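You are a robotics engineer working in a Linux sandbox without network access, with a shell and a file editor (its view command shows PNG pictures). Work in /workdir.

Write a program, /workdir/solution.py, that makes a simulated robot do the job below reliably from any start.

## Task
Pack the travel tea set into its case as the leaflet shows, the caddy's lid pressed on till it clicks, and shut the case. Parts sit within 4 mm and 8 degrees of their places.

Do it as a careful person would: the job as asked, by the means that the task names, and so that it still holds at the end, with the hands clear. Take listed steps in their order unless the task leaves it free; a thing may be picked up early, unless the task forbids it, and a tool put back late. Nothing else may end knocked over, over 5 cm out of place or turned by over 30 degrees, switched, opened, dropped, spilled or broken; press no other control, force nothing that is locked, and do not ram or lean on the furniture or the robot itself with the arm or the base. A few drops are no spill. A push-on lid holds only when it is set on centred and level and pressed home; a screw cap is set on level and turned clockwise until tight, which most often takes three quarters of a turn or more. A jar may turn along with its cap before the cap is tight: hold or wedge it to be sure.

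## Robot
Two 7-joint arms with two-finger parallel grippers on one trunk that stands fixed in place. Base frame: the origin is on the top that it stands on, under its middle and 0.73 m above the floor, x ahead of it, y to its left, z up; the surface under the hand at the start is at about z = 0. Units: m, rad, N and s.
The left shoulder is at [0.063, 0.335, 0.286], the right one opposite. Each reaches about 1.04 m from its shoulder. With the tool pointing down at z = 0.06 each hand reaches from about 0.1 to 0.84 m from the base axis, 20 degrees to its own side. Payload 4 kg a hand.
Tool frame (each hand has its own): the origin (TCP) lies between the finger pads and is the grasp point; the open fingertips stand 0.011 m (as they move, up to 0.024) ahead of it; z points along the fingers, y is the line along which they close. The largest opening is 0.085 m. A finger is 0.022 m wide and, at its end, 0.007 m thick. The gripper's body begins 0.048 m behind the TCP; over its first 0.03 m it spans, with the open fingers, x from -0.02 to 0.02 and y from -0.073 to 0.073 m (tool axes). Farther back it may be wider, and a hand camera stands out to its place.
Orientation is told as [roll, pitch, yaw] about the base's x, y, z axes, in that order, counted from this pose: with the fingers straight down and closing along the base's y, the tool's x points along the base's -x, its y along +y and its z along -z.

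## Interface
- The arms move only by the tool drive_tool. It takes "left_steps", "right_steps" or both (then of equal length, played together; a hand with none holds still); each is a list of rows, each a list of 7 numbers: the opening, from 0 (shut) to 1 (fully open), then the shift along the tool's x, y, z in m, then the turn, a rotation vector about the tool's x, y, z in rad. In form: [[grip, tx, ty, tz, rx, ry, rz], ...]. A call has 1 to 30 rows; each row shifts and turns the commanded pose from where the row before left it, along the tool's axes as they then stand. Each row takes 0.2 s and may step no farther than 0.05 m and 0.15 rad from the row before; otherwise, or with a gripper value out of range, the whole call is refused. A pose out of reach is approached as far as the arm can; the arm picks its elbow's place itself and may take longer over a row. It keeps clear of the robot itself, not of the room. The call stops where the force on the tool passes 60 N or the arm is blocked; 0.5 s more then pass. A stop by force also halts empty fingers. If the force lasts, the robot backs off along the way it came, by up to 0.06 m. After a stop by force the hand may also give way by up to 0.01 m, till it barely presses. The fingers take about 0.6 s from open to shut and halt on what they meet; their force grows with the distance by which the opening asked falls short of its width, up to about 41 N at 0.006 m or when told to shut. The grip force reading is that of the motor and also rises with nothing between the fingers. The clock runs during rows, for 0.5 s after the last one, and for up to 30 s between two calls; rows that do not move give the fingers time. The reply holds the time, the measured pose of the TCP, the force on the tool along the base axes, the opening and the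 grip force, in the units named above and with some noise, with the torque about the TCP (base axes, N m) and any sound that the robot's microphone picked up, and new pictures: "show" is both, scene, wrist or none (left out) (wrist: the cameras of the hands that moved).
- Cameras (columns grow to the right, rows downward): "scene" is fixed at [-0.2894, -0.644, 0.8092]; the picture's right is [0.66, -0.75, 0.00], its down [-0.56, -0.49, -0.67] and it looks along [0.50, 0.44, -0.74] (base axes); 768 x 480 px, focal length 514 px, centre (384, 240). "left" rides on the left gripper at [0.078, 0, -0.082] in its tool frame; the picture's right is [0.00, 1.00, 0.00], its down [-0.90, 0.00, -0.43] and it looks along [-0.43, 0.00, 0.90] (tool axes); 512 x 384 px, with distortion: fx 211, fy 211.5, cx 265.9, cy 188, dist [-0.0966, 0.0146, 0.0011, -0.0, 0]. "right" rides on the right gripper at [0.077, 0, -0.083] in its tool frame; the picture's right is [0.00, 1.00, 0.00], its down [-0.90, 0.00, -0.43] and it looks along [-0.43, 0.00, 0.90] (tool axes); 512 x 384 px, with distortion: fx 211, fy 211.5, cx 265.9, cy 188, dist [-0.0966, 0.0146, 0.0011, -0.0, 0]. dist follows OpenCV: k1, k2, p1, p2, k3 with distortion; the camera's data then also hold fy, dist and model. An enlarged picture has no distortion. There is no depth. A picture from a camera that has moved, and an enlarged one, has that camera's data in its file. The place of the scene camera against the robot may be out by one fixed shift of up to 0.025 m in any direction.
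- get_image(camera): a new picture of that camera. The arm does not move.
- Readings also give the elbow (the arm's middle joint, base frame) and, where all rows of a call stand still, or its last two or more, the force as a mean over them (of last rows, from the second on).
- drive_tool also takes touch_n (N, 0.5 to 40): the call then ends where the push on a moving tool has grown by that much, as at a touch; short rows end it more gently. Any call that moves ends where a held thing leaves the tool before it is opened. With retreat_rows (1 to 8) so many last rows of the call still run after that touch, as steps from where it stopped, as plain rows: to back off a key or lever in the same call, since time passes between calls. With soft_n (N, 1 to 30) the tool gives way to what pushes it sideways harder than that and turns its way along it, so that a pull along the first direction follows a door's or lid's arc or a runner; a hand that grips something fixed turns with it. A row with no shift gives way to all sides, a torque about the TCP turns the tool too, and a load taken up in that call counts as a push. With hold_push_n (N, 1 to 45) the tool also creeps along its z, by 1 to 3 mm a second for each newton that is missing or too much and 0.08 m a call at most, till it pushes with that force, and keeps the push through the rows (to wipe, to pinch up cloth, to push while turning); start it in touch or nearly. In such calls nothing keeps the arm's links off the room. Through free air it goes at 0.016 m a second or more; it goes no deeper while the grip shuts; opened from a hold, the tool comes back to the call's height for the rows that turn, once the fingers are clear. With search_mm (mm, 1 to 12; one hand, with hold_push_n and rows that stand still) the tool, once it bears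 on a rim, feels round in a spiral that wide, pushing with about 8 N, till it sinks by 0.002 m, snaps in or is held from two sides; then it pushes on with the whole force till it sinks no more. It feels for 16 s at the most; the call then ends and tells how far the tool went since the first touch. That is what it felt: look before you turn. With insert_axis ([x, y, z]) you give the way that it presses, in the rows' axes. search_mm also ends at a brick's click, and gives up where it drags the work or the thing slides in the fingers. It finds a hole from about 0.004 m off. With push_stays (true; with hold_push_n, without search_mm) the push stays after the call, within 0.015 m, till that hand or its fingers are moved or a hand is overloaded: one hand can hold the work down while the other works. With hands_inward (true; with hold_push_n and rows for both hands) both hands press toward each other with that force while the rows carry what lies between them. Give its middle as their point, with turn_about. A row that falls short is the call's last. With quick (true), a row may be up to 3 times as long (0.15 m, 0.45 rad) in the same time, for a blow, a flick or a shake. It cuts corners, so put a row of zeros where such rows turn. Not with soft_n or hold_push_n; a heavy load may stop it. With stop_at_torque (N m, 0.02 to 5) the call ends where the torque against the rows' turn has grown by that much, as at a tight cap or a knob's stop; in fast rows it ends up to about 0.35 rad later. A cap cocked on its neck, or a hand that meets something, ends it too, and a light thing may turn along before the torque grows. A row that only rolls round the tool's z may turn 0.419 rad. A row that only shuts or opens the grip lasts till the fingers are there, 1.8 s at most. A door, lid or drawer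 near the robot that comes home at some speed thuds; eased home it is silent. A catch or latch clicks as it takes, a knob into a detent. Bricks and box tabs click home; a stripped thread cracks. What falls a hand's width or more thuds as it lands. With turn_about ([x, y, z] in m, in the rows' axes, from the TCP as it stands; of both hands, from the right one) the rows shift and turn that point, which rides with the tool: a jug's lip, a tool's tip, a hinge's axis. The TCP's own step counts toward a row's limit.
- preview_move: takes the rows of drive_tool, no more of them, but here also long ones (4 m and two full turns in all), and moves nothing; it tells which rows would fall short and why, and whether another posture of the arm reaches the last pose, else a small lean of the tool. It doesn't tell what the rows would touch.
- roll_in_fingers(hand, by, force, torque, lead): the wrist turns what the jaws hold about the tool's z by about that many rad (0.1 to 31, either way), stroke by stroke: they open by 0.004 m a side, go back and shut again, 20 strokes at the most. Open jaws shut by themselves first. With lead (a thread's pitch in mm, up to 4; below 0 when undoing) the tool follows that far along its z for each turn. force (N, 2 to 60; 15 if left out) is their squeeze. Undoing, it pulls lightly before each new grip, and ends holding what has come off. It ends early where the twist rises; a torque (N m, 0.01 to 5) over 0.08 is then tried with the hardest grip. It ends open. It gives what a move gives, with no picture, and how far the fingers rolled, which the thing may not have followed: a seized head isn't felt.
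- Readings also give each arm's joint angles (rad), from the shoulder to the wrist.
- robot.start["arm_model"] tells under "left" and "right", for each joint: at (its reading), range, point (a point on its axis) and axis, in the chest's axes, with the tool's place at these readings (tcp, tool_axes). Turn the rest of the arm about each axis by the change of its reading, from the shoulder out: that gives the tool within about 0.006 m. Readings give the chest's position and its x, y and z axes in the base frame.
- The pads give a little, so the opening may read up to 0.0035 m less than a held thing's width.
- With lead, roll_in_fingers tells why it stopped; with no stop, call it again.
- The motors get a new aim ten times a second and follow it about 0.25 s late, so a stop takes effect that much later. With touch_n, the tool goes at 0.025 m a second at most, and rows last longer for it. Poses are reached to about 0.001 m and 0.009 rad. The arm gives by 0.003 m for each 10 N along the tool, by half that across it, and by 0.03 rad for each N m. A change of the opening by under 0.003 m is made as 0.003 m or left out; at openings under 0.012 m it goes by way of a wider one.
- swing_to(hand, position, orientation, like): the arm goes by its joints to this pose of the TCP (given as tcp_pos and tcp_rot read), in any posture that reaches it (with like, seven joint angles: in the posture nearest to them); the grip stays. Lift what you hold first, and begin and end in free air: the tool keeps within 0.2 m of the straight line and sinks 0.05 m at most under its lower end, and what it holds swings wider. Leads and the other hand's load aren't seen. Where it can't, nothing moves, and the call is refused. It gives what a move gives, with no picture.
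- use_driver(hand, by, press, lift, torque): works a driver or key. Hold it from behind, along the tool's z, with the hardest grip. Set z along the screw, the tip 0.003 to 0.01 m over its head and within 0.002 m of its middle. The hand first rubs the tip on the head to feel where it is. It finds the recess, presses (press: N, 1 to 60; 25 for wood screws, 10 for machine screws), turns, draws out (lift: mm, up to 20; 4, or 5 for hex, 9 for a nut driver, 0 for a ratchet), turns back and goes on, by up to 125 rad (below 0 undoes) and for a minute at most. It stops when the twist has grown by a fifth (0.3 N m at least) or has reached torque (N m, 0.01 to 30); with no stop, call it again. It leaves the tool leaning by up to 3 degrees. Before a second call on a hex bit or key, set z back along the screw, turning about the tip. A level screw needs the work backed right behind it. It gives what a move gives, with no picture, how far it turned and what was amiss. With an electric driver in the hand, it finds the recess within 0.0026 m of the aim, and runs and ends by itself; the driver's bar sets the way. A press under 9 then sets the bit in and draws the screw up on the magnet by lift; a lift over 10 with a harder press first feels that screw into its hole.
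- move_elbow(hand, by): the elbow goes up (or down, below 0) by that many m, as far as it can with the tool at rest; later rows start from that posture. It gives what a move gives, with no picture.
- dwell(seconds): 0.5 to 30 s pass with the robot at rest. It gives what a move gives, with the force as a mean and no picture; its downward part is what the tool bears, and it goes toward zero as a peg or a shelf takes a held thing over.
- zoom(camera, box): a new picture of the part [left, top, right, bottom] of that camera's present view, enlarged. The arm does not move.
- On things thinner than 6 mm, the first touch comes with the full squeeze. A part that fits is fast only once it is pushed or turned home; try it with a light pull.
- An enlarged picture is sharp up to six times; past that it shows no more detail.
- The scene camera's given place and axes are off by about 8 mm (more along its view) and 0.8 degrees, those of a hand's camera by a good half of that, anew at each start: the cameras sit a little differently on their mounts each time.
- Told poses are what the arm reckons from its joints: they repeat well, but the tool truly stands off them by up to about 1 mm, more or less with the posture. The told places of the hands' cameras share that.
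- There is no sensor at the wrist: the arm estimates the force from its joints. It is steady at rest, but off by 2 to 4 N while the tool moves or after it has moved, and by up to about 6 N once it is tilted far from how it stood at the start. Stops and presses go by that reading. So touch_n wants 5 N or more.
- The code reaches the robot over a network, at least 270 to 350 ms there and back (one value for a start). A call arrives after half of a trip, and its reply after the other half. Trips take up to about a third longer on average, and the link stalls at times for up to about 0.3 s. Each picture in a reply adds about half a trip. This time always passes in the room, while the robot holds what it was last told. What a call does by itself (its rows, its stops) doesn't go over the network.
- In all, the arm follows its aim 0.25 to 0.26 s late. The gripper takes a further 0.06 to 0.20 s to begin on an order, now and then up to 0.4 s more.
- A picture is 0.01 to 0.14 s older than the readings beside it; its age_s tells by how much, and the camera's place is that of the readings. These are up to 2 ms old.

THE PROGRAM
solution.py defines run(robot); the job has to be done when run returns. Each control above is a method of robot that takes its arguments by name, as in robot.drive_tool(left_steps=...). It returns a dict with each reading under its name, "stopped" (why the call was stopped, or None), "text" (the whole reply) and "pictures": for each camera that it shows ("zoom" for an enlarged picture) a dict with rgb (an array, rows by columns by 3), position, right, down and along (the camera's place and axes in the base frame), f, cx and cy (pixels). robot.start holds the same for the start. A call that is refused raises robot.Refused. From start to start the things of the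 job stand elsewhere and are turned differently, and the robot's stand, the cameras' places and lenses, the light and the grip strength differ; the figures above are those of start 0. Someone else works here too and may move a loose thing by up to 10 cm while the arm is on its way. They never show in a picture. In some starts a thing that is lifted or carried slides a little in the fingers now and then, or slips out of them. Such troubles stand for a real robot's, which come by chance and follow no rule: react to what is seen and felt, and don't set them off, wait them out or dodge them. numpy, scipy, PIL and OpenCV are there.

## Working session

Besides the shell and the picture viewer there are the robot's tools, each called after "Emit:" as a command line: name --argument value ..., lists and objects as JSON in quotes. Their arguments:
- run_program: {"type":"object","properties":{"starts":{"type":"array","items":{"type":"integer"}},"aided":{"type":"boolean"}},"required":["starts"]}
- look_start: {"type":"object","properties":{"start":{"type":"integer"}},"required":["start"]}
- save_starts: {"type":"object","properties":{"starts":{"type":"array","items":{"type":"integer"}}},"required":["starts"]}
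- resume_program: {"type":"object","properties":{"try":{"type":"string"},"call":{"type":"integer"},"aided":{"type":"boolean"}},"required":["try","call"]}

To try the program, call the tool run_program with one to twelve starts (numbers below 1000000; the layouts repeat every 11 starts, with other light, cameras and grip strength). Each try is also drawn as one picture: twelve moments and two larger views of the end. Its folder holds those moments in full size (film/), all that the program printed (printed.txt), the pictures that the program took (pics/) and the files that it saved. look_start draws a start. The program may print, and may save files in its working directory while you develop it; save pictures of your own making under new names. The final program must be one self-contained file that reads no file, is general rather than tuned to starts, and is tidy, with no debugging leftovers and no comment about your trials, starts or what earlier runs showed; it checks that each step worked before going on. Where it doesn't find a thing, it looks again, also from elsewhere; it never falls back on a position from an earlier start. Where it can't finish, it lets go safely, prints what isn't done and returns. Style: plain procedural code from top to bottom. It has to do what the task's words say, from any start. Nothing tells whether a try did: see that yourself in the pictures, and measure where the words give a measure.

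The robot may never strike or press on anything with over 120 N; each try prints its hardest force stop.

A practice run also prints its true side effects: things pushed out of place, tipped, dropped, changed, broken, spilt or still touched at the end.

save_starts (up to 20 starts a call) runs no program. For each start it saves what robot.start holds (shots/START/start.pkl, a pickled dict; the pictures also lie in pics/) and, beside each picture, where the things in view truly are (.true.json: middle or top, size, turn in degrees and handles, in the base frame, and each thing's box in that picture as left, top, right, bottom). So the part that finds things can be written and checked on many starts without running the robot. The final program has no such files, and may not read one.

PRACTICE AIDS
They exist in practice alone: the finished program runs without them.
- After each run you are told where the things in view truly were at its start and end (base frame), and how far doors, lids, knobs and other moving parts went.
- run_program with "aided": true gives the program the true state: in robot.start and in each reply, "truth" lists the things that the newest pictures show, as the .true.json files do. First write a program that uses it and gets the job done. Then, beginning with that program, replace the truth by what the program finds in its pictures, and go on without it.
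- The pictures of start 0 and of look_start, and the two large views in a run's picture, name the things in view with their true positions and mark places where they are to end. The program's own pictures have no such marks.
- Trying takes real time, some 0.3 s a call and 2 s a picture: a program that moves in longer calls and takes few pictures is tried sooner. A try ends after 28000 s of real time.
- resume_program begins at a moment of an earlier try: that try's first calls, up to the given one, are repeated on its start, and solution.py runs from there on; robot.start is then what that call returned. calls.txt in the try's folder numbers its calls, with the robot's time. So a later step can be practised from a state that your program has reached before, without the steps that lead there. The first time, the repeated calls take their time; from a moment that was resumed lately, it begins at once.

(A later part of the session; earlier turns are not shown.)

```bash
cd /workdir/dev; cat src/80_pack.py src/85_shut.py
```

```text
# ---------------------------------------------------------------- packing

def forget(part):
    """Strikes a part off the known ones; if it is missed, it is looked for near where it was."""
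    state['parts'] = [other for other in state['parts'] if other is not part]
    state['missed'] = (origin(part['pose']), part['fallen'])


def measure(part, pictures, spreads, widths=(7, 3, 1)):
    """Refines a standing part's pose. Returns False, leaving it as it was, if the pictures don't show it there."""
    kind, T = part['kind'], part['pose']
    T, score, shown = fit(kind, pictures, T, spreads, scenery(part) + held_solids(), widths, T @ middle_of(kind))
    note('measure', kind, pictures, T, part['pose'], score, shown)
    if score > 0.5:
        part['pose'] = T
    return score > 0.5


def measure_case(pictures):
    """Refines the case's pose as the working hand sees it."""
    pictures = pictures + [look(around('case', state['case'], 10))]
    case, score, shown = fit('case', pictures, levelled(state['case']), (4, 4, 1, 0.003, 0.003, 0.02),
                             scenery('case') + held_solids())
    note('case', 'case', pictures, case, state['case'], score, shown)
    if score < 0.62:
        state['astray'] = True
        raise RuntimeError('the case is not where it was')
    shift_case(case)


def measure_load(picture):
    """Refines how the held part sits between the fingers. Returns False if the picture doesn't tell."""
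    load, tool = state['load'], tool_pose()
    kind = load['kind']
    pads = tool @ shift(Z, fingertip(KINDS[kind]['width']) - 6)

    def tried(T):
        return fit(kind, [picture], T, (3, 0.5, 3, 0.03, 0.1, 0.06), [], (7, 3, 1, 1), pads)

    T, score, shown = tried(tool @ load['pose'])
    if score < 0.65:
        slides = pose(np.transpose(every((-7, 0, 7), [0], (-4, 5)))[:, None], np.outer((-0.6, -0.3, 0, 0.3, 0.6), Y))
        starts = pads @ slides.reshape(-1, 4, 4) @ inv(pads) @ tool @ load['pose']
        T, score, shown = max([(T, score + 0.05, shown)] + [tried(start) for start in starts], key=lambda result: result[1])
    note('load', kind, [picture], T, tool @ load['pose'], score, shown)
    if score > 0.45:
        load['pose'] = inv(tool) @ T
    return score > 0.45


def seat_of(number):
    """Where the step's part is to stand, and how far it goes in below the rim."""
    _, spot, rim, host = STEPS[number]
    seat = state['case'] @ pose(spot)
    if host is not None:
        seat = pose((origin(state['packed'][host]['pose']) - origin(seat)) * [1, 1, 0]) @ seat
    return seat, rim - spot[2]


def nearest_turn(kind, T, like):
    """T, turned in a way that leaves the part the same, as near as may be to the other pose."""
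    if KINDS[kind]['same'] == 0:
        return T @ about(Z, yaw_of(inv(T) @ like))
    turns = T @ same_turns(kind)
    return turns[np.argmin(apart(turns, like)[1])]


def is_seated(number, part):
    kind = part['kind']
    seat = nearest_turn(kind, state['case'] @ pose(STEPS[number][1]), part['pose'])
    distance, angle = apart(part['pose'] @ middle_of(kind), seat @ middle_of(kind))
    if distance < 30: print('SEATED', kind, np.round(origin(inv(seat) @ part['pose']), 1), np.round(np.degrees(turn_of(inv(seat) @ part['pose'])), 1))
    return distance < 3.5 and angle < 0.12


def look_again(part):
    """Measures a loose part anew from close by. Returns whether it stands much as it was thought to."""
    kind, before = part['kind'], part['pose']
    picture = look(around(kind, before, 22))
    rating, _, T = recognise(picture, [kind], centre_of(kind, before), part['fallen'], part)[0]
    note('again', kind, [picture], nearest_turn(kind, T, before), before, rating, 1)
    if rating < 0.45:
        forget(part)
        raise RuntimeError(f'the {kind} is not where it was')
    part['pose'] = nearest_turn(kind, T, before)
    distance, angle = apart(part['pose'], before)
    return distance < 8 and angle < 0.12


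def grasp(part, hold):
    """Takes the part from where the hand stands backed off from it, and lifts it."""
    kind, tool = part['kind'], part['pose'] @ hold
    glide(backed_off(tool, 35))
    met = glide(tool, 5., touch_n=10)
    if (met or not measure(part, [look(around(kind, part['pose'], 10))], (1.5, 1.5, 1.5, 0.03, 0.03, 0.03), (3, 1))
            or abs(set_grip(0) - KINDS[kind]['width']) > 4):
        set_grip(wide_opening(kind))
        glide(backed_off(tool), 5.)
        forget(part)
        raise RuntimeError(f'the {kind} could not be gripped')
    forget(part)
    seen = inv(tool_pose()) @ part['pose']
    state['load'] = dict(kind=kind, pose=shift(Y, -(seen @ hold)[1, 3]) @ seen)
    clear = shift(Z, 4 + 30 * (ground(origin(part['pose'])[None])[0] > BOARD_TOP)) @ tool
    glide(clear, 4.)
    glide(lifted(clear))


def fetch(number):
    """Picks up a part for this step by the hold that best suits its seat, else by one that serves to set it aside."""
    kind, (seat, depth) = STEPS[number][0], seat_of(number)
    loose = [part for part in state['parts'] if part['kind'] == kind and not part['packed']]
    loose = [part for part in loose if part['fallen']] or loose
    ways = [(*way, part) for part in loose for way in best_holds(part, seat, depth)]
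    if not any(way[0] < 14 for way in ways):
        ways += [(cost + 12, *way, part) for part in loose for cost, *way in best_holds(part, None, 0)]
    for cost, hand, hold, part in sorted(ways, key=lambda way: way[0])[:12]:
        take_hand(hand)
        set_grip(wide_opening(kind))
        print('FETCH', kind, hand, round(cost, 1), round(np.degrees(tilt_of(part['pose'] @ hold))))
        if travel(backed_off(part['pose'] @ hold)):
            unchanged = look_again(part)
            if is_seated(number, part) and not part.get('cocked'):
                part['packed'], state['packed'][number] = True, part
            elif unchanged and np.isfinite(pick_cost(hand, part, (part['pose'] @ hold)[None])[0]):
                grasp(part, hold)
            return
    raise RuntimeError(f'there is no way to take the {kind}')


def hover(seats, depth):
    """Carries the held part to above the best of these seats; returns that seat's number, or None."""
    load, hand = state['load'], state['hand']
    tools = seats @ inv(load['pose'])
    costs = seat_cost(hand, load, tools, depth)[0] + 0.2 * detour(hand, tools)
    for best in np.argsort(costs)[:4]:
        if np.isfinite(costs[best]) and travel(shift(Z, depth + 16) @ tools[best]):
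            return best
    return None


def let_go():
    """Opens the fingers, backs off, and returns the part as it was left."""
    kind, tool = state['load']['kind'], aim()
    part = dict(kind=kind, pose=tool_pose() @ state['load']['pose'], packed=False, fallen=False)
    state['parts'].append(part)
    state['load'] = None
    set_grip(loose_opening(kind))
    glide(backed_off(tool, 20), 5.)
    glide(backed_off(tool))
    return part


def steady(place):
    """Brings the held part down to the place in short steps. Returns the shift that makes up for the arm's mean error."""
    load, errors = state['load'], []
    for height in (9, 6, 3, 0):
        step = shift(Z, height) @ place
        glide(step @ inv(load['pose']), 5.)
        errors.append(origin(tool_pose() @ load['pose']) - origin(step))
    return pose(-np.mean(errors, axis=0))


def lower(seat, depth):
    """Lowers the held part into its seat. Returns False, with the part lifted again, if it catches."""
    load = state['load']
    tool = seat @ inv(load['pose'])
    cost, drop = (values[0] for values in seat_cost(state['hand'], load, tool[None], depth))
    if drop > 10:
        return False
    state['sounds'] = ''
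    told = steady(shift(Z, depth + 5) @ seat) @ tool
    print('   bias', (origin(told) - origin(tool)).round(1), np.degrees(turn_of(tool_pose() @ inv(tool))).round(1))
    glide(shift(Z, depth + 2.5) @ told)
    for _ in range(3):
        met = glide(shift(Z, drop + 0.5) @ told, 2.5, touch_n=12)
        height = tool_pose()[2, 3] - tool[2, 3]
        print('LOWER #%d' % _calls[0], load['kind'], 'drop', drop, 'left', round(height - drop, 1), bool(met), np.round(origin(tool_pose()) - origin(tool), 1), reading('wrist_force'))
        if height < drop + 3.5:
            return True
        if height > depth - 1.5:
            break
        glide(shift(Z, 2) @ aim())
    glide(shift(Z, depth + 16) @ told, 5.)
    return False


def clicked():
    return 'snap' in state['sounds'] or 'click' in state['sounds']


def press(spot):
    """Presses down on the spot with shut fingertips, ever harder, till something clicks home."""
    hand, balls = state['hand'], gripper_balls(0)
    yaw, lean = every(np.radians(np.arange(0, 360, 15)), np.radians(np.arange(-32, 33, 8)))
    tips = np.c_[-9 * np.sign(lean), 0 * lean, fingertip(0) + 0 * lean]
    tools = pose(spot) @ about(Z, yaw) @ about(Y, lean) @ FINGERS_DOWN @ pose(-tips)
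    above = shift(Z, 22) @ tools
    costs = strain(*room(hand, shift(Z, 9) @ tools, balls[balls[:, 2] < -10], solids_for(hand)), 10)
    costs += strain(*room(hand, above, balls, solids_for(hand)), 8) + 10 * np.abs(lean) + 0.2 * detour(hand, above)
    set_grip(0)
    for best in np.argsort(costs)[:4]:
        if np.isfinite(costs[best]) and travel(above[best]):
            rest = reading('wrist_force')[2]
            glide(shift(Z, -10) @ tools[best], 2., touch_n=6)
            for _ in range(20):
                print('PRESS', np.round(origin(tool_pose()) - origin(tools[best]), 1), reading('wrist_force'), state['sounds'])
                if clicked() or reading('wrist_force')[2] - rest > 53 or glide(shift(Z, -1.5) @ aim(), 1.):
                    break
            glide(shift(Z, 25) @ above[best], 6.)
            return
    raise RuntimeError('there is no way to press from above')


def unpack(number):
    """Counts a step as still to do, and its part as lying loose."""
    state['packed'].pop(number).update(packed=False, fallen=True)


def check_seated(number):
    """Makes sure from a picture that the step's part stands in its seat."""
    part = state['packed'][number]
    kind, picture = part['kind'], look(around(part['kind'], part['pose'], 30))
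    seen = measure(part, [picture], (1.5, 1.5, 2, 0.03, 0.03, 0.05))
    if seen and kind == 'pitcher':
        part['pose'] = turn_spout(kind, [picture], part['pose'], scenery(part))
    if not (seen and is_seated(number, part)):
        unpack(number)
        raise RuntimeError(f'the {kind} does not seem to sit in its place')


def deliver(number):
    """Puts the held part into its seat; one that can't get there as it is held is set aside."""
    load, host = state['load'], state['packed'].get(STEPS[number][3])
    kind, (seat, depth) = load['kind'], seat_of(number)
    best = hover(seat @ same_turns(kind), depth)
    for _ in range(0 if best is None else 4):
        turn = same_turns(kind)[best]
        close = look(np.vstack([around(kind, T, 10) for T in (seat @ turn, tool_pose() @ load['pose'])]))
        if not measure_load(close):
            break
        measure_case([close])
        if host:
            measure(host, [close], (1, 1, 0.1, 0.005, 0.005, 0.01), (3, 1))
        seat = seat_of(number)[0]
        if lower(seat @ turn, depth):
            state['packed'][number] = let_go()
            state['packed'][number].update(pose=seat @ turn, packed=True)
            return check_seated(number)
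    set_aside(number)


def free_spots():
    """Plain spots between the known things, with room for a part and the fingers."""
    things = [shoulder(hand) for hand in SIDE] + [origin(state['case'])] + state['stood']
    hull = cv2.convexHull(np.float32([thing[:2] for thing in things]))
    spots = np.array([spot for spot in state['plain'].values()
                      if cv2.pointPolygonTest(hull, spot[:2].tolist(), True) > -10]).reshape(-1, 3)
    return spots[clearance((spots + 22 * Z)[:, None], 0., scenery(), 55.) >= 55]


def set_aside(number):
    """Stands the held part on a free place from which it can be taken by a better hold."""
    load, (seat, depth) = state['load'], seat_of(number)
    here, spots, found = origin(tool_pose()), free_spots(), []
    measure_load(look(around(load['kind'], tool_pose() @ load['pose'], 15)))
    turns = about(Z, yaw_of(seat) + np.arange(24) * np.pi / 12)
    while len(spots) and len(found) < 24 and not any(cost < 8 for cost, _ in found):
        spot = spots[np.argmin(norm(spots - here, axis=1) + norm(spots - origin(seat), axis=1))]
        spots = spots[norm(spots - spot, axis=1) > 70]
        places = pose(spot) @ turns
        costs = seat_cost(state['hand'], load, places @ inv(load['pose']), 8)[0]
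        groups = np.arange(24).reshape(6 if KINDS[load['kind']]['same'] else 1, -1)
        for k in [group[np.argmin(costs[group])] for group in groups if np.isfinite(costs[group]).any()]:
            ways = best_holds(dict(load, pose=places[k]), seat, depth)
            found.append((costs[k] + ways[0][0] if ways else 1000 + costs[k], places[k]))
    for cost, place in sorted(found, key=lambda way: way[0])[:5]:
        if hover(place[None], 8) is not None:
            print('ASIDE', round(cost, 1), origin(place))
            measure_load(look(around(load['kind'], tool_pose() @ load['pose'], 15)))
            tool = place @ inv(load['pose'])
            glide(shift(Z, 14) @ tool)
            glide(tool, 2., touch_n=7)
            let_go()
            return
    raise RuntimeError(f"there is no free place for the {load['kind']}")


def press_caddy_lid(number):
    """Presses the caddy's lid on till it clicks."""
    lid = state['packed'][number]
    if not clicked():
        press(origin(lid['pose'] @ shift(Z, 16)))
    state['clicked'] = clicked()
    if not state['clicked']:
        lid['cocked'] = True
        unpack(number)
        raise RuntimeError("the caddy's lid did not click")


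# ---------------------------------------------------------------- shutting the case

def view_case():
    """Takes the working hand to where it has a good view of the case."""
    if not any(travel(T) for T in case_views((230, 330), (330, 550))[:6]):
        raise RuntimeError('there is no view of the case')


def measure_lid(angles):
    """Finds the lid's angle, near one of those given, in a new picture."""
    picture = look(np.vstack([around('lid', lid_frame(state['case'], angle), 15) for angle in angles]))

    def tried(angle):
        def place(numbers, _):
            case = state['case'] @ pose((*numbers[1:3], 0), numbers[3] * Z)
            return inv(camera(picture)) @ lid_frame(case, angle + numbers[0])

        solids = scenery('lid') + [block(lid_frame(state['case'], angle), 120, 67, 42, 72)]
        numbers, score, shown = adjust('lid', [picture], place, (0.03, 3, 3, 0.01), solids, (10, 5, 2, 1.5))
        note('lid', 'lid', [picture], camera(picture) @ place(numbers, 0), lid_frame(state['case'], angle), score, shown)
        return score * min(shown / 0.6, 1), angle + numbers[0]

    score, angle = max(map(tried, angles))
    if score < 0.55:
        state['astray'] = True
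        raise RuntimeError("the case's lid is not where it was")
    state['lid'] = max(angle, 0)


def lead_lid(tools):
    """Pinches the tab from where the hand stands backed off, and leads the lid down; if it is blocked, up again."""
    path = between(tools, 5., 0.05)
    glide(backed_off(tools[0], 25))
    done = not glide(tools[0], 4., touch_n=8) and abs(set_grip(0) - 32) < 4
    if done and drive(path[1:], touch_n=25):
        reached = np.argmin(apart(path, aim())[0])
        done = reached > len(path) - 4
        if not done:
            drive(path[reached::-1], touch_n=25)
    print('SWUNG', done, reading('wrist_force'), reading('opening'), state['sounds'].split())
    set_grip(44)
    glide(backed_off(aim(), 25), 5.)
    glide(shift(Z, 20) @ backed_off(aim(), 45))
    if not done:
        raise RuntimeError('the lid could not be led down by its tab')


def lower_lid():
    """Looks the packed parts over once more and lowers the case's lid onto its catch."""
    ways = lid_swings()
    if ways:
        take_hand(ways[0][1])
    view_case()
    measure_case([])
    for number in set(state['packed']) - {step[3] for step in STEPS}:
        check_seated(number)
    set_grip(44)
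    for cost, hand, tools, last in [way for way in lid_swings() if way[1] == state['hand']][:6]:
        if travel(backed_off(tools[0])):
            print('SWING', hand, round(cost, 1), np.degrees(last))
            measure_lid([state['lid']])
            state['sounds'] = ''
            lead_lid(tools)
            state['lid'] = LID_ON_CATCH
            return
    raise RuntimeError("there is no way to the lid's tab")


def latch_lid():
    """Presses the lowered lid home and looks whether it stays so."""
    view_case()
    measure_lid([LID_ON_CATCH / 2, LID_OPEN])
    print('LID', np.degrees(state['lid']))
    if state['lid'] > 0.1:
        raise RuntimeError('the lid is not down')
    if not clicked():
        press(origin(lid_frame(state['case'], state['lid']) @ pose((0, -66, LID_TOP))))
        view_case()
        measure_lid([LID_ON_CATCH / 2])
        print('LID', np.degrees(state['lid']))
    state['shut'] = state['lid'] < (1 if clicked() else 0.3) * LID_ON_CATCH
    if not state['shut']:
        state['sounds'] = ''
        raise RuntimeError("the lid's catch has not taken")


# ---------------------------------------------------------------- the job

def next_move():
    """Does whatever is due next: finding things, a step of the leaflet, or shutting the case."""
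    due = [number for number in range(len(STEPS)) if number not in state['packed']]
    lid_step = [step[0] for step in STEPS].index('caddy lid')
    if state['astray']:
        find_landmarks()
    elif len(state['calibrated']) < len(SIDE):
        calibrate(other_hand(state['hand']) if state['hand'] in state['calibrated'] else state['hand'])
    elif state['load']:
        deliver(due[0])
    elif missing():
        search()
    elif lid_step not in due and not state['clicked']:
        press_caddy_lid(lid_step)
    elif due:
        fetch(due[0])
    elif state['lid'] > 0.2:
        lower_lid()
    else:
        latch_lid()


def run(robot):
    begin(robot)
    work(robot)


def work(robot):
    done, patience = 0, PATIENCE
    while not state['shut'] and patience > 0:
        try:
            next_move()
            patience -= 1
        except (RuntimeError, robot.Refused) as hitch:
            print('HITCH #%d' % _calls[0], hitch)
            patience -= 4
        if len(state['packed']) > done:
            done, patience = len(state['packed']), PATIENCE
    park()
```

```bash
cd /workdir/dev; cat src/40_shapes.py src/50_vision.py src/55_detect.py
```

```text
# ---------------------------------------------------------------- how the things look

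# A cue is the way in which the colour changes (red, green, blue) on going outward over an edge.
ANY, LIGHTER, DARKER = (0, 0, 0), (0.4, 0.4, 0.2), (-0.2, -0.4, -0.4)
LESS_RED, LESS_YELLOW, DULLER = (-1, 1, 0), (-0.3, -0.3, 0.6), (-0.5, -0.5, 0.2)

# Colours as ranges of log(red / green) and log(green / blue), counted from those of the grey table.
COLOURS = {
    'grey': ((-0.07, 0.07), (-0.12, 0.12)), 'glass': ((-0.07, 0.16), (-0.08, 0.32)),
    'red': ((0.17, 0.7), (0, 0.27)), 'brown': ((0.14, 0.55), (0.05, 0.5)), 'green': ((-1.2, -0.12), (0, 0.6)),
    'gold': ((0.1, 0.45), (0.68, 1.6)), 'yellow': ((0.1, 0.3), (0.52, 0.85)), 'blue': ((-0.4, -0.07), (-0.8, -0.17)),
    'wood': ((0.15, 0.32), (0.27, 0.58)),
}

# Where in the case the rim of an empty pocket looks like a part's outline.
LOOKALIKES = [('pot', (*POCKETS[0][:2], 0)), ('scoop', (*SLOT[:2], 11))] + [('pot lid', (x, y, 17)) for x, y, _ in POCKETS[2:]]

# An edge shows as an outline (one of its faces is turned to the camera), as a crease (both are), or
# inside a vessel, through its mouth.
OUTLINE, CREASE, INSIDE = 1, 2, 3


def edge(points, along, outward, face, other_face, cue, shows):
    """Samples of an edge, each with seven rows of three numbers."""
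    return np.stack(np.broadcast_arrays(points, along, outward, face, other_face, cue, [shows] * 3), 1).astype(float)


def moved(T, edges):
    edges = edges.copy()
    edges[:, :5] = turned(T, edges[:, :5])
    edges[:, 0] += origin(T)
    return edges


def circle(count=48, phase=0.):
    angles = 2 * np.pi * (np.arange(count) + phase) / count
    return np.c_[np.cos(angles), np.sin(angles), 0 * angles]


def ring(radius, height, cue, wall=Z, shows=CREASE, count=48):
    """A circular edge between a level face and a wall that faces this way at the ring's +x side."""
    out = circle(count)
    return edge(radius * out + height * Z, np.cross(Z, out), out, Z, wall[0] * out + wall[2] * Z, cue, shows)


def outline(profile, cue, count=48):
    """The silhouette of a body of revolution, from its (radius, height) corners, foot first."""
    profile, out = np.array(profile, float), circle(count)
    slopes = unit(np.vstack([(1, 0), np.diff(profile, axis=0), (-1, 0)]))
    edges = []
    for k, (radius, height) in enumerate(profile):
        faces = [dz * out - dr * Z for dr, dz in slopes[k:k + 2]]
        edges.append(edge(radius * out + height * Z, np.cross(Z, out), out, *faces, cue, OUTLINE))
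    for a, b, (dr, dz) in zip(profile, profile[1:], slopes[1:]):
        faces = [dz * circle(count, phase) - dr * Z for phase in (-0.5, 0.5)]
        pieces = int(norm(b - a) / 3 + 0.5)
        for radius, height in a + np.outer((np.arange(pieces) + 0.5) / max(pieces, 1), b - a):
            edges.append(edge(radius * out + height * Z, dr * out + dz * Z, out, *faces, cue, OUTLINE))
    return np.vstack(edges)


def tube(line, cue):
    """The silhouette of a bent tube through (x, z, radius) points."""
    edges = []
    for (x0, z0, r0), (x1, z1, r1) in zip(line, line[1:]):
        piece = outline([(r0, 0), (r1, np.hypot(x1 - x0, z1 - z0))], cue, 24)[48:]
        edges.append(moved(pose((x0, 0, z0), Y * np.arctan2(x1 - x0, z1 - z0)), piece))
    return np.vstack(edges)


def line(a, b, outward, cue, faces=(Z, Z), shows=CREASE, step=4.):
    a, b = np.array(a, float), np.array(b, float)
    count = int(norm(b - a) / step) + 1
    points = a + np.outer((np.arange(count) + 0.5) / count, b - a)
    return edge(points, unit(b - a), outward, *faces, cue, shows)


def polygon(corners, height, cue, step=4.):
    """The edges of a flat figure whose corners run counterclockwise."""
    corners = np.c_[corners, np.full(len(corners), height)]
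    return np.vstack([line(a, b, unit(np.cross(b - a, Z)), cue, step=step)
                      for a, b in zip(corners, np.roll(corners, -1, 0))])


def rectangle(x, y, length, width):
    return [(x - length, y - width), (x + length, y - width), (x + length, y + width), (x - length, y + width)]


def prism(section, length, cue, step, shows=OUTLINE):
    """The edges of a bar along x, from the counterclockwise (y, z) corners of its section."""
    corners = np.c_[np.zeros(len(section)), section]
    faces = unit(np.cross(np.roll(corners, -1, 0) - corners, X))
    edges = []
    for a, b, face, before in zip(corners, np.roll(corners, -1, 0), faces, np.roll(faces, 1, 0)):
        edges.append(line(a - length * X, a + length * X, face + before, cue, (face, before), shows, step))
        edges += [line(a + length * end, b + length * end, face + end, cue, (face, end), shows, step / 2)
                  for end in (X, -X)]
    return np.vstack(edges)


def spouted_ring(radius, height, spout):
    """A ring of the pitcher's rim, drawn out to its spout."""
    edges, off = ring(radius, height, ANY, count=96), np.abs(np.arange(96) - 48)
    edges[:, 0] += spout * np.maximum(1 - off / 9, 0)[:, None] ** 1.5 * circle(96)
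    edges[:, 1] = unit(np.roll(edges[:, 0], -1, 0) - np.roll(edges[:, 0], 1, 0))
    return edges[(off % 2 == 1) | (off < 9) & (off > 0)]


def spots(colour, radius, height, count=12):
    return [(colour, point) for point in radius * circle(count) + height * Z]


def case_look():
    """The rims of the foam's pockets and the case's walls, with marks on the foam and in the open lid."""
    edges = [moved(pose((x, y, 0)), ring(radius, FOAM_TOP, LIGHTER)) for x, y, radius in POCKETS]
    edges = [edges[0][3:-2], *edges[1:], polygon(rectangle(*SLOT), FOAM_TOP, LIGHTER, 3)]
    for out, reach, span in ((X, 125, 62 * Y), (-X, 125, 62 * Y), (-Y, 72, 115 * X), (Y, 72, 115 * X)):
        lines = [(0.2, FOAM_TOP, DULLER, (Z, -out), CREASE), (0, 30, LESS_YELLOW, (Z, -out), OUTLINE)]
        if out[1] < 1:
            lines += [(4.5, 30, LIGHTER, (Z, out), OUTLINE), (4.7, 0, LIGHTER, (-Z, out), OUTLINE)]
        for farther, height, *rest in lines:
            middle = (reach + farther) * out + height * Z
            edges.append(line(middle - span, middle + span, out, *rest, 5))
    marks = [('yellow', (x, y, FOAM_TOP)) for x, y in ((-52, -60), (-52, -35), (-112, -8), (-30, -8), (18, -18),
                                                       (18, -62), (62, -12), (110, -12), (70, -64))]
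    marks += [('blue', point) for point in placed(lid_frame(pose(), LID_OPEN), np.transpose(every((-90, 0, 90), (-50, 0), [60])))]
    return np.vstack(edges), marks, []


def leaflet_look():
    """The leaflet's lower edge and the three pictures of the shut case above it."""
    face = about(X, np.pi / 2 - LEAFLET_LEAN)
    figures = [rectangle(121.5, 51, 51.5, 32), [(-93, 29), (-1, 11), (12, 50), (12, 73), (-78, 91), (-93, 53)],
               [(-197, 37), (-134, 26), (-125, 54), (-125, 66), (-188, 78), (-197, 53)]]
    edges = [polygon(figure, 0, LIGHTER, 8) for figure in figures] + [line(-200 * X, 200 * X, -Y, DARKER, step=12)]
    marks = [('blue', (x, y, 0)) for x in (-175, -145, -65, -20, 90, 150) for y in (48, 62)]
    marks += [('grey', (x, y, 0)) for x in (-108, 28, 56, 188) for y in (25, 50, 75)]
    return moved(face, np.vstack(edges)), [(colour, face[:3, :3] @ point) for colour, point in marks], []


@lru_cache
def look_of(kind):
    """A thing's edges, points on it with their colours, and discs (radius, height) that hide its own edges, mouth first."""
    discs = []
    if kind == 'pot':
        handle = [(x, z, 3.6) for x, z in ((28, 38.5), (38, 39), (43.2, 34.3), (43.2, 18.7), (37.6, 12.6))]
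        edges = [outline([(20, 0), (26.8, 8.2), (28.9, 16), (29, 28.5), (26, 40.6), (22, 47)], ANY),
                 ring(18.4, 47, LIGHTER), ring(22, 47, ANY, X + Z), tube(handle, ANY),
                 tube([(-29.6, 26.2, 6.3), (-35.8, 31, 5.3), (-43.4, 44.8, 3.4)], ANY)]
        marks, discs = spots('red', 23, 44), [(28, 30), (25, 40), (21, 46.5)]
    elif kind == 'infuser':
        edges = [ring(21, 32, ANY), ring(16.25, 32, ANY), ring(14, 1.9, ANY, shows=INSIDE, count=32),
                 outline([(15, 0), (17.85, 4.3), (17.85, 30)], ANY)]
        marks, discs = spots('grey', 18.5, 32) + spots('grey', 8, 32, 4), [(16, 32), (20.5, 30.5)]
    elif kind == 'pot lid':
        edges = [outline([(21.4, 7), (21.45, 9.5)], ANY),
                 outline([(4.5, 15), (6.9, 17.3), (6.9, 22.2), (4, 24.5)], ANY, 16)]
        marks = spots('red', 16, 11) + spots('red', 7, 14, 4)
    elif kind == 'pitcher':
        body = outline([(22, 0), (25, 3), (25, 52)], ANY)
        edges = [spouted_ring(25.4, 62, 4.6), spouted_ring(22.9, 62, 4.2), body[body[:, 0, 2] < 52]]
        marks = spots('glass', 14, 45)
    elif kind == 'caddy':
        edges = [outline([(21, 0), (21.95, 1.5), (21.95, 44)], ANY), ring(21.95, 44, ANY, X),
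                 ring(17.45, 56, LIGHTER), ring(19.05, 56, ANY)]
        marks, discs = spots('green', 15, 50, 8) + spots('green', 15, 25, 8), [(19, 55.9), (19, 50)]
    elif kind == 'caddy lid':
        edges = [outline([(22, 0), (22, 14.2), (20.8, 16)], ANY), ring(21.5, 14.8, ANY, X)]
        marks = spots('gold', 17, 16) + spots('gold', 8, 16, 4)
    elif kind == 'cup':
        edges = [outline([(16.5, 4.7), (25, 32)], ANY), ring(23.8, 32, DARKER, count=64),
                 ring(15.55, 9.3, ANY, shows=INSIDE, count=24)]
        marks, discs = spots('grey', 19, 32) + spots('grey', 8, 32, 4), [(22, 31.9)]
    elif kind == 'scoop':
        half = [(7, 0), (12.9, 6.5), (12.9, 15), (10.1, 15), (10.1, 7.2), (5.4, 3.3)]
        section = half + [(-y, z) for y, z in half[::-1]]
        edges = [prism(section, 45.8, ANY, 5), prism(section, 45.8, ANY, 12, CREASE)]
        marks = [('brown', (x, y, 11)) for x in np.arange(-40, 41, 16) for y in (-8, 8)]
    elif kind == 'lid':
        corners = circle(12, 0.5)[:, :2]
        shell = prism(6 * corners + np.sign(corners) * [71.1, 124.1], 26, ANY, 10)
        edges = [moved(pose(56 * Z, np.pi / 2 * Y), shell), prism(rectangle(-85, 38, 8.5, 2), 15.7, LESS_RED, 6)]
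        marks = [('blue', (x, y, LID_TOP)) for x in (-100, 0, 100) for y in (-50, 50)]
    else:
        return case_look() if kind == 'case' else leaflet_look()
    return np.vstack(edges), marks, discs


# ---------------------------------------------------------------- measuring in pictures

def camera(picture):
    """The camera's pose for this picture, with the measured error of its mount taken out."""
    return picture['eye'] @ state['lens'][picture['hand']]


def pixels(picture, points):
    """Where points, given in the camera's frame, lie in the picture."""
    return points[..., :2] / np.maximum(points[..., 2:], 1) * picture['f'] + picture['centre']


def in_picture(picture, spots, margin=3):
    return ((spots > margin) & (spots < np.array(picture['rgb'].shape[1::-1]) - 1 - margin)).all(-1)


def finger_solids(T, opening):
    """The gripper as blocks that hide things from its own camera."""
    tip, half = fingertip(opening), opening / 2
    solids = [block(T, 20, 75, -110, -50)]
    for side in (1, -1):
        solids += [block(T @ shift(Y, side * (half + middle)), length, width, tip - back, tip - front)
                   for middle, length, width, back, front in
                   ((4, 11.5, 3.8, 40, -0.5), (11, 8, 5, 40, 5), (20, 14, 12, 45, 30), (20, 20, 22, 75, 40))]
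    return solids


def in_sight(eye, points, solids):
    """Whether the straight ways from the points to the eye are free."""
    ways = eye - points
    steps = np.r_[2, np.arange(4, 60, 3), np.arange(60, norm(ways, axis=-1).max(initial=0) - 30, 7)]
    return clearance(points[:, None] + unit(ways)[:, None] * steps[:, None], 0., solids, 1.) > 0.2


def facing(kind, T):
    """The numbers of the edge samples that a thing shows to a camera in whose frame it stands at T."""
    edges, _, discs = look_of(kind)
    sight, shows = origin(inv(T)) - edges[:, 0], edges[:, 6, 0]
    shown = (dot(edges[:, 3], sight) > 0) * 1 + (dot(edges[:, 4], sight) > 0) == shows
    for radius, height in discs[::-1]:
        share = (height - edges[:, 0, 2]) / sight[:, 2]
        under = (share > 0) & (norm((edges[:, 0] + share[:, None] * sight)[:, :2], axis=1) < radius)
        shown = np.where(shows == INSIDE, under, shown & ~under)
    for number in state['packed'] if kind == 'case' else ():
        shown &= gap(edges[:, 0], part_solids(STEPS[number][0], pose(STEPS[number][1]))[0]) > 2
    return np.flatnonzero(shown)


def edge_peaks(picture, edges, width):
    """The best places for each edge (camera frame) within width of it: offsets in mm, and strengths."""
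    points = edges[:, 0]
    across = unit(np.cross(edges[:, 1], points))
    across *= np.where(dot(across, edges[:, 2]) < 0, -1, 1)[:, None]
    scale = picture['f'] / points[:, 2] / norm(across[:, :2], axis=1)
    half = int(np.clip(2 * width * np.median(scale), 5, 70)) + 5
    steps = np.arange(-half, half + 1) * 0.5
    spots = pixels(picture, points)[:, None] + unit(across[:, :2])[:, None] * steps[:, None]
    aside = unit(across[:, 1::-1] * [1, -1])[:, None] * np.clip(0.6 * np.median(scale), 0.6, 2)
    colours = sum(cv2.remap(picture['rgb'], (spots + k * aside).astype(np.float32), None, cv2.INTER_LINEAR,
                            borderMode=cv2.BORDER_REPLICATE) for k in (-1, 0, 1)) / 3
    level = gaussian_filter1d(colours, 8, axis=1) + 12
    change = 5 * gaussian_filter1d(colours, 1.6, axis=1, order=1) / level
    cues = edges[:, 5, None]
    rise = np.where(cues.any(-1), dot(change, cues), norm(change, axis=-1) * 0.58)
    before, here, after = rise[:, 3:-5], rise[:, 4:-4], rise[:, 5:-3]
    height = np.where((here > before) & (here >= after), here, 0).clip(0)
    fine = 0.25 * (before - after) / np.minimum(before - 2 * here + after, -1e-9)
    best = np.argsort(-height, axis=1)[:, :4]
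    height, offset = (np.take_along_axis(a, best, 1) for a in (height, steps[4:-4] + fine.clip(-0.5, 0.5)))
    return across, offset / scale[:, None], height ** 2 / (height ** 2 + 0.05 ** 2), 1 / scale


def agreement(offsets, strengths, tolerance):
    """For each edge sample, how well its best peak agrees, and that peak's offset."""
    weights = strengths * np.exp(-0.5 * (offsets / tolerance[:, None]) ** 2)
    best = weights.argmax(-1)[..., None]
    return np.take_along_axis(weights, best, -1)[..., 0], np.take_along_axis(offsets, best, -1)[..., 0]


def shown_edges(kind, picture, T, solids):
    """The edges, in their own frame, that this picture shows of a thing at T in the camera's frame."""
    edges = look_of(kind)[0][facing(kind, T)]
    total = len(edges)
    edges = edges[in_picture(picture, pixels(picture, placed(T, edges[:, 0])))]
    points = placed(camera(picture) @ T, edges[:, 0])
    edges = edges[in_sight(origin(camera(picture)), points, solids + picture['fingers'])]
    return edges, len(edges) / max(total, 1)


def adjust(kind, pictures, place, spreads, solids, widths):
    """Finds the numbers, expected to be 0 give or take their spreads, at which place(numbers, picture)
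    puts a thing's edges on those in the pictures. Also returns the share of its edges that agree and
    the share that is in view, both in the last picture."""
    spreads, guess, dice = np.array(spreads, float), np.zeros(len(spreads)), np.random.default_rng(0)
    for width in widths:
        rows = []
        for picture in pictures:
            T = place(guess * spreads, picture)
            edges, shown = shown_edges(kind, picture, T, solids)
            if len(edges) >= 8:
                across, offsets, strengths, pixel = edge_peaks(picture, moved(T, edges), width)
                nudged = np.array([place((guess + 0.01 * e) * spreads, picture) for e in np.eye(len(guess))])
                slopes = 100 * dot(placed(nudged - T, edges[:, 0]), across).T
                rows.append((slopes, offsets, strengths, 0.2 + 0.4 * pixel))
        if len(edges) < 8:
            return guess * spreads, 0., shown
        slopes, offsets, strengths, tolerance = (np.concatenate(column) for column in zip(*rows))
        tries = 48 if width > 1.5 else 1
        chosen = (strengths * dice.random((tries, *strengths.shape))).argmax(-1)
        weights = np.take_along_axis(strengths, chosen.T, 1).T * (dice.random(chosen.shape) < 12 / len(slopes))
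        weights[0], misses = 0, np.take_along_axis(offsets, chosen.T, 1).T
        steps, blur = np.zeros((tries, len(guess))), 0
        for blur in (width / 3, width / 5, width / 8, width / 12, 0, 0):
            weighted = slopes.T * (weights / tolerance ** 2 / 2)[:, None]
            pull = dot(weighted, misses[:, None]) - (guess + steps) * (weights.any(1)[:, None])
            steps = steps + np.linalg.solve(weighted @ slopes + np.eye(len(guess)), pull[..., None])[..., 0]
            weights, misses = agreement(offsets - (steps @ slopes.T)[..., None], strengths, tolerance + blur)
        best = np.argmax(weights.mean(1) - 0.003 * dot(guess + steps, guess + steps))
        guess = guess + steps[best]
    return guess * spreads, weights[best, -len(edges):].mean(), shown


def fit(kind, pictures, T, spreads, solids, widths=(7, 3, 1), pivot=None):
    """Refines a thing's pose; the spreads are for shifts and turns in the pivot's frame."""
    pivot = T if pivot is None else pivot
    rest = inv(pivot) @ T
    numbers, score, shown = adjust(kind, pictures, lambda n, p: inv(camera(p)) @ pivot @ pose(n[:3], n[3:]) @ rest,
                                   spreads, solids, widths)
    return pivot @ pose(numbers[:3], numbers[3:]) @ rest, score, shown


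# ---------------------------------------------------------------- finding things in pictures

def tints(rgb):
    return -np.diff(np.log(cv2.GaussianBlur(rgb, (0, 0), 1.5) + 8), axis=-1)


def colour_maps(picture):
    """For each colour, how well each pixel has it."""
    tint = tints(picture['rgb']) - state['white'][picture['hand']]
    ranges = np.array(list(COLOURS.values()), np.float32)[:, None, None]
    excess = np.maximum(np.maximum(ranges[..., 0] - tint, tint - ranges[..., 1]), 0)
    return np.exp(-dot(excess, excess) / 0.05 ** 2)


def edge_maps(picture):
    """For eight directions, how clearly a sharp edge runs across that direction at or next to each pixel."""
    logs = np.log(cv2.GaussianBlur(picture['rgb'], (0, 0), 0.7) + 12)
    down, right = np.gradient(logs, axis=(0, 1))
    change = np.array([0.58 * norm(right * np.cos(a) + down * np.sin(a), axis=-1) for a in np.arange(8) * np.pi / 8])
    maps = []
    for ridge in np.maximum(change - np.roll(change, 4, 0), 0).astype(np.float32):
        sharp = np.maximum(ridge - cv2.GaussianBlur(ridge, (0, 0), 4), 0) ** 2
        maps.append(cv2.GaussianBlur(cv2.dilate(sharp / (sharp + 0.018 ** 2), np.ones((3, 3))), (0, 0), 0.7))
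    return np.array(maps) - 0.8 * np.roll(maps, 4, 0)


def spot_under(picture, spots, height):
    """Where the rays through these pixels meet a level plane."""
    flat = (spots - picture['centre']) / picture['f']
    eye = camera(picture)
    rays = turned(eye, np.concatenate([flat, np.ones(flat.shape[:-1] + (1,))], -1))
    return origin(eye) + rays * (height - eye[2, 3]) / np.minimum(rays[..., 2:], -0.1)


def coarsened(picture, grain):
    """The picture shrunk so that a pixel covers about that many mm of the table."""
    size = np.array(picture['rgb'].shape[1::-1])
    depth = placed(inv(camera(picture)), spot_under(picture, size[None] / 2, 30))[0, 2]
    factor = np.clip(np.round(128 * depth / picture['f'] / grain), 16, 128) / 128
    rgb = cv2.resize(picture['rgb'], None, fx=factor, fy=factor, interpolation=cv2.INTER_AREA)
    return dict(picture, rgb=rgb, f=picture['f'] * factor, centre=(picture['centre'] + 0.5) * factor - 0.5)


def middle_of(kind):
    return shift(Z, KINDS[kind]['blocks'][0][3] / 2 if kind in KINDS else 0)


def ground(spots):
    """About how high the surface is that things stand on at these spots."""
    if state['case'] is None:
        return np.full(len(spots), BOARD_TOP / 2)
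    return np.where(gap(spots * [1, 1, 0], case_solids()[0]) <= 0, FOAM_TOP - 6, BOARD_TOP / 2)


@lru_cache
def stances(kind, fallen):
    """The ways in which a thing may stand, as poses of its middle above the ground."""
    if kind not in KINDS:
        return pose(-BOARD_TOP / 2 * Z, np.outer(np.radians(np.arange(0, 360, 3)), Z))
    if kind == 'scoop':
        roll, yaw = np.radians(every([0, 15, -15] + [55, -55, 90, -90, 180] * fallen, np.arange(0, 180, 6)))
        return middle_of(kind) @ about(Z, yaw) @ about(X, roll)
    tilts = [(0, 1), (14, 8), (27, 12)] + [(45, 16), (68, 20), (90, 24), (107, 24), (135, 16), (180, 1)] * fallen
    return middle_of(kind) @ pose(turn=np.vstack([np.radians(tilt) * circle(count) for tilt, count in tilts]))


def template(kind, picture, T):
    """Map numbers and pixels of a thing's edges and colour marks, for T in the camera's frame."""
    edges, marks, _ = look_of(kind)
    edges = edges[facing(kind, T)]
    if kind == 'pot':
        edges = edges[norm(edges[:, 0, :2], axis=1) < 29.2]
    edges = edges[np.linspace(0, len(edges) - 1, 72 if kind in KINDS else 150).astype(int)]
    points = placed(T, edges[:, 0])
    across = np.cross(turned(T, edges[:, 1]), points)
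    ways = np.round(np.arctan2(across[:, 1], across[:, 0]) * 8 / np.pi).astype(int) % 8
    colours = np.array([8 + list(COLOURS).index(colour) for colour, _ in marks])
    spots = [np.round(pixels(picture, p)).astype(int) for p in (points, placed(T, np.array([p for _, p in marks])))]
    return (ways, spots[0]), (colours, spots[1])


def sweep(picture, kinds, spots, grain, fallen=False):
    """(score, kind, pose) for the good matches in the picture near the spots, best first."""
    picture, patch, pad = coarsened(picture, grain), 32, 160
    maps = np.pad(np.concatenate([edge_maps(picture), colour_maps(picture)]), ((0, 0), (pad, pad), (pad, pad)))
    windows = sliding_window_view(maps, (patch, patch), axis=(1, 2))
    to_camera, found = inv(camera(picture)), []

    def matches(channels, places):
        columns, rows = np.clip(places + pad - patch // 2, 0, np.array(windows.shape[2:0:-1]) - 1).T
        return windows[channels, rows, columns].mean(0)

    centres = np.transpose(every(*[np.arange(patch // 2, n, patch) for n in picture['rgb'].shape[1::-1]]))
    under = spot_under(picture, centres, 30)
    near = norm((under[:, None] - spots)[..., :2], axis=-1).min(1) < 25 + 20 * grain
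    for (centre, height), kind in product(zip(centres[near], ground(under[near])), kinds):
        for stance in stances(kind, fallen):
            T, level = stance.copy(), stance[2, 3] + height
            T[:3, 3] = spot_under(picture, centre, level)
            seen = to_camera @ T @ inv(middle_of(kind))
            if not len(facing(kind, seen)):
                continue
            edges, marks = template(kind, picture, seen)
            colour = matches(*marks)
            scores = matches(*edges) * (0.3 + 0.7 * colour) - 0.1 * tilt_of(T)
            if scores.max() > 0.25:
                row, column = np.unravel_index(scores.argmax(), scores.shape)
                T[:3, 3] = spot_under(picture, centre + [column, row] - patch // 2, level)
                found.append((scores.max(), kind, T @ inv(middle_of(kind))))
            if kind in KINDS and tilt_of(T) < 0.1 and (colour.max() < 0.25 or scores.max() < 0.15 and kind != 'scoop'):
                break
    return sorted(found, key=lambda match: -match[0])


def colour_at(picture, maps, colour, points):
    """How well the picture has that colour at these points; 0 outside it."""
    spots = pixels(picture, placed(inv(camera(picture)), points))
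    inside = in_picture(picture, spots)
    columns, rows = np.moveaxis(np.where(inside[..., None], spots, 0).astype(int), -1, 0)
    return maps[list(COLOURS).index(colour), rows, columns] * inside


def colour_score(kind, picture, T):
    maps = colour_maps(picture)
    return np.mean([colour_at(picture, maps, colour, placed(T, np.array([point]))) for colour, point in look_of(kind)[1]])


def centre_of(kind, T):
    return origin(T @ middle_of(kind))


def likelihood(kind, T, score, fallen):
    """A fit's score, lowered for a part that leans or that would float above the ground or sink into it."""
    height = part_balls(kind, T)[:, 2].min() - ground(origin(T)[None])[0]
    return score - 0.1 * tilt_of(T) - 0.02 * abs(height - np.clip(height, *((-14, 40) if fallen else (-7, 7))))


def turn_spout(kind, pictures, T, solids):
    """The part at T, turned about its axis to where its spout fits best."""
    tries = [fit(kind, pictures, T @ about(Z, yaw), (0.5, 0.5, 0.5, 0.01, 0.01, 0.08), solids, (3, 1))
             for yaw in np.radians(np.arange(0, 360, 10))]
    return max(tries, key=lambda result: result[1])[0]


def recognise(picture, kinds, spot, fallen, known=None):
    """(rating, kind, pose) for each of the kinds that may stand at the spot of a close picture, best first.
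    The part that is known to be there, if any, gives one more pose to begin from."""
    solids, found = scenery(known), []
    matches = [match for match in sweep(picture, kinds, spot[None], 0.7, fallen)
               if norm((centre_of(*match[1:]) - spot)[:2]) < 32]
    spreads = (5, 5, 10 if fallen else 4, 0.12, 0.12, 0.1)

    def rated(kind, T, widths):
        T, score, shown = fit(kind, [picture], T, spreads, solids, widths, pose(centre_of(kind, T)))
        return likelihood(kind, T, score * min(shown / 0.75, 1), fallen), T

    for kind in kinds:
        starts = [T for score, its_kind, T in matches if its_kind == kind and score > 0.6 * matches[0][0]]
        starts = starts[:10] + [T for T in starts[10:] if tilt_of(T) < 0.1][:2] + ([known['pose']] if known else [])
        if starts:
            rating, T = max((rated(kind, T, (5, 2, 1)) for T in starts), key=lambda result: result[0])
            if KINDS[kind]['same'] == 1 and rating > 0.2:
                T = turn_spout(kind, [picture], T, solids)
            rating, T = rated(kind, T, (3, 1, 1))
            found.append((rating * min(0.3 + 1.4 * colour_score(kind, picture, T), 1), kind, T))
    return sorted(found, key=lambda result: -result[0])
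```

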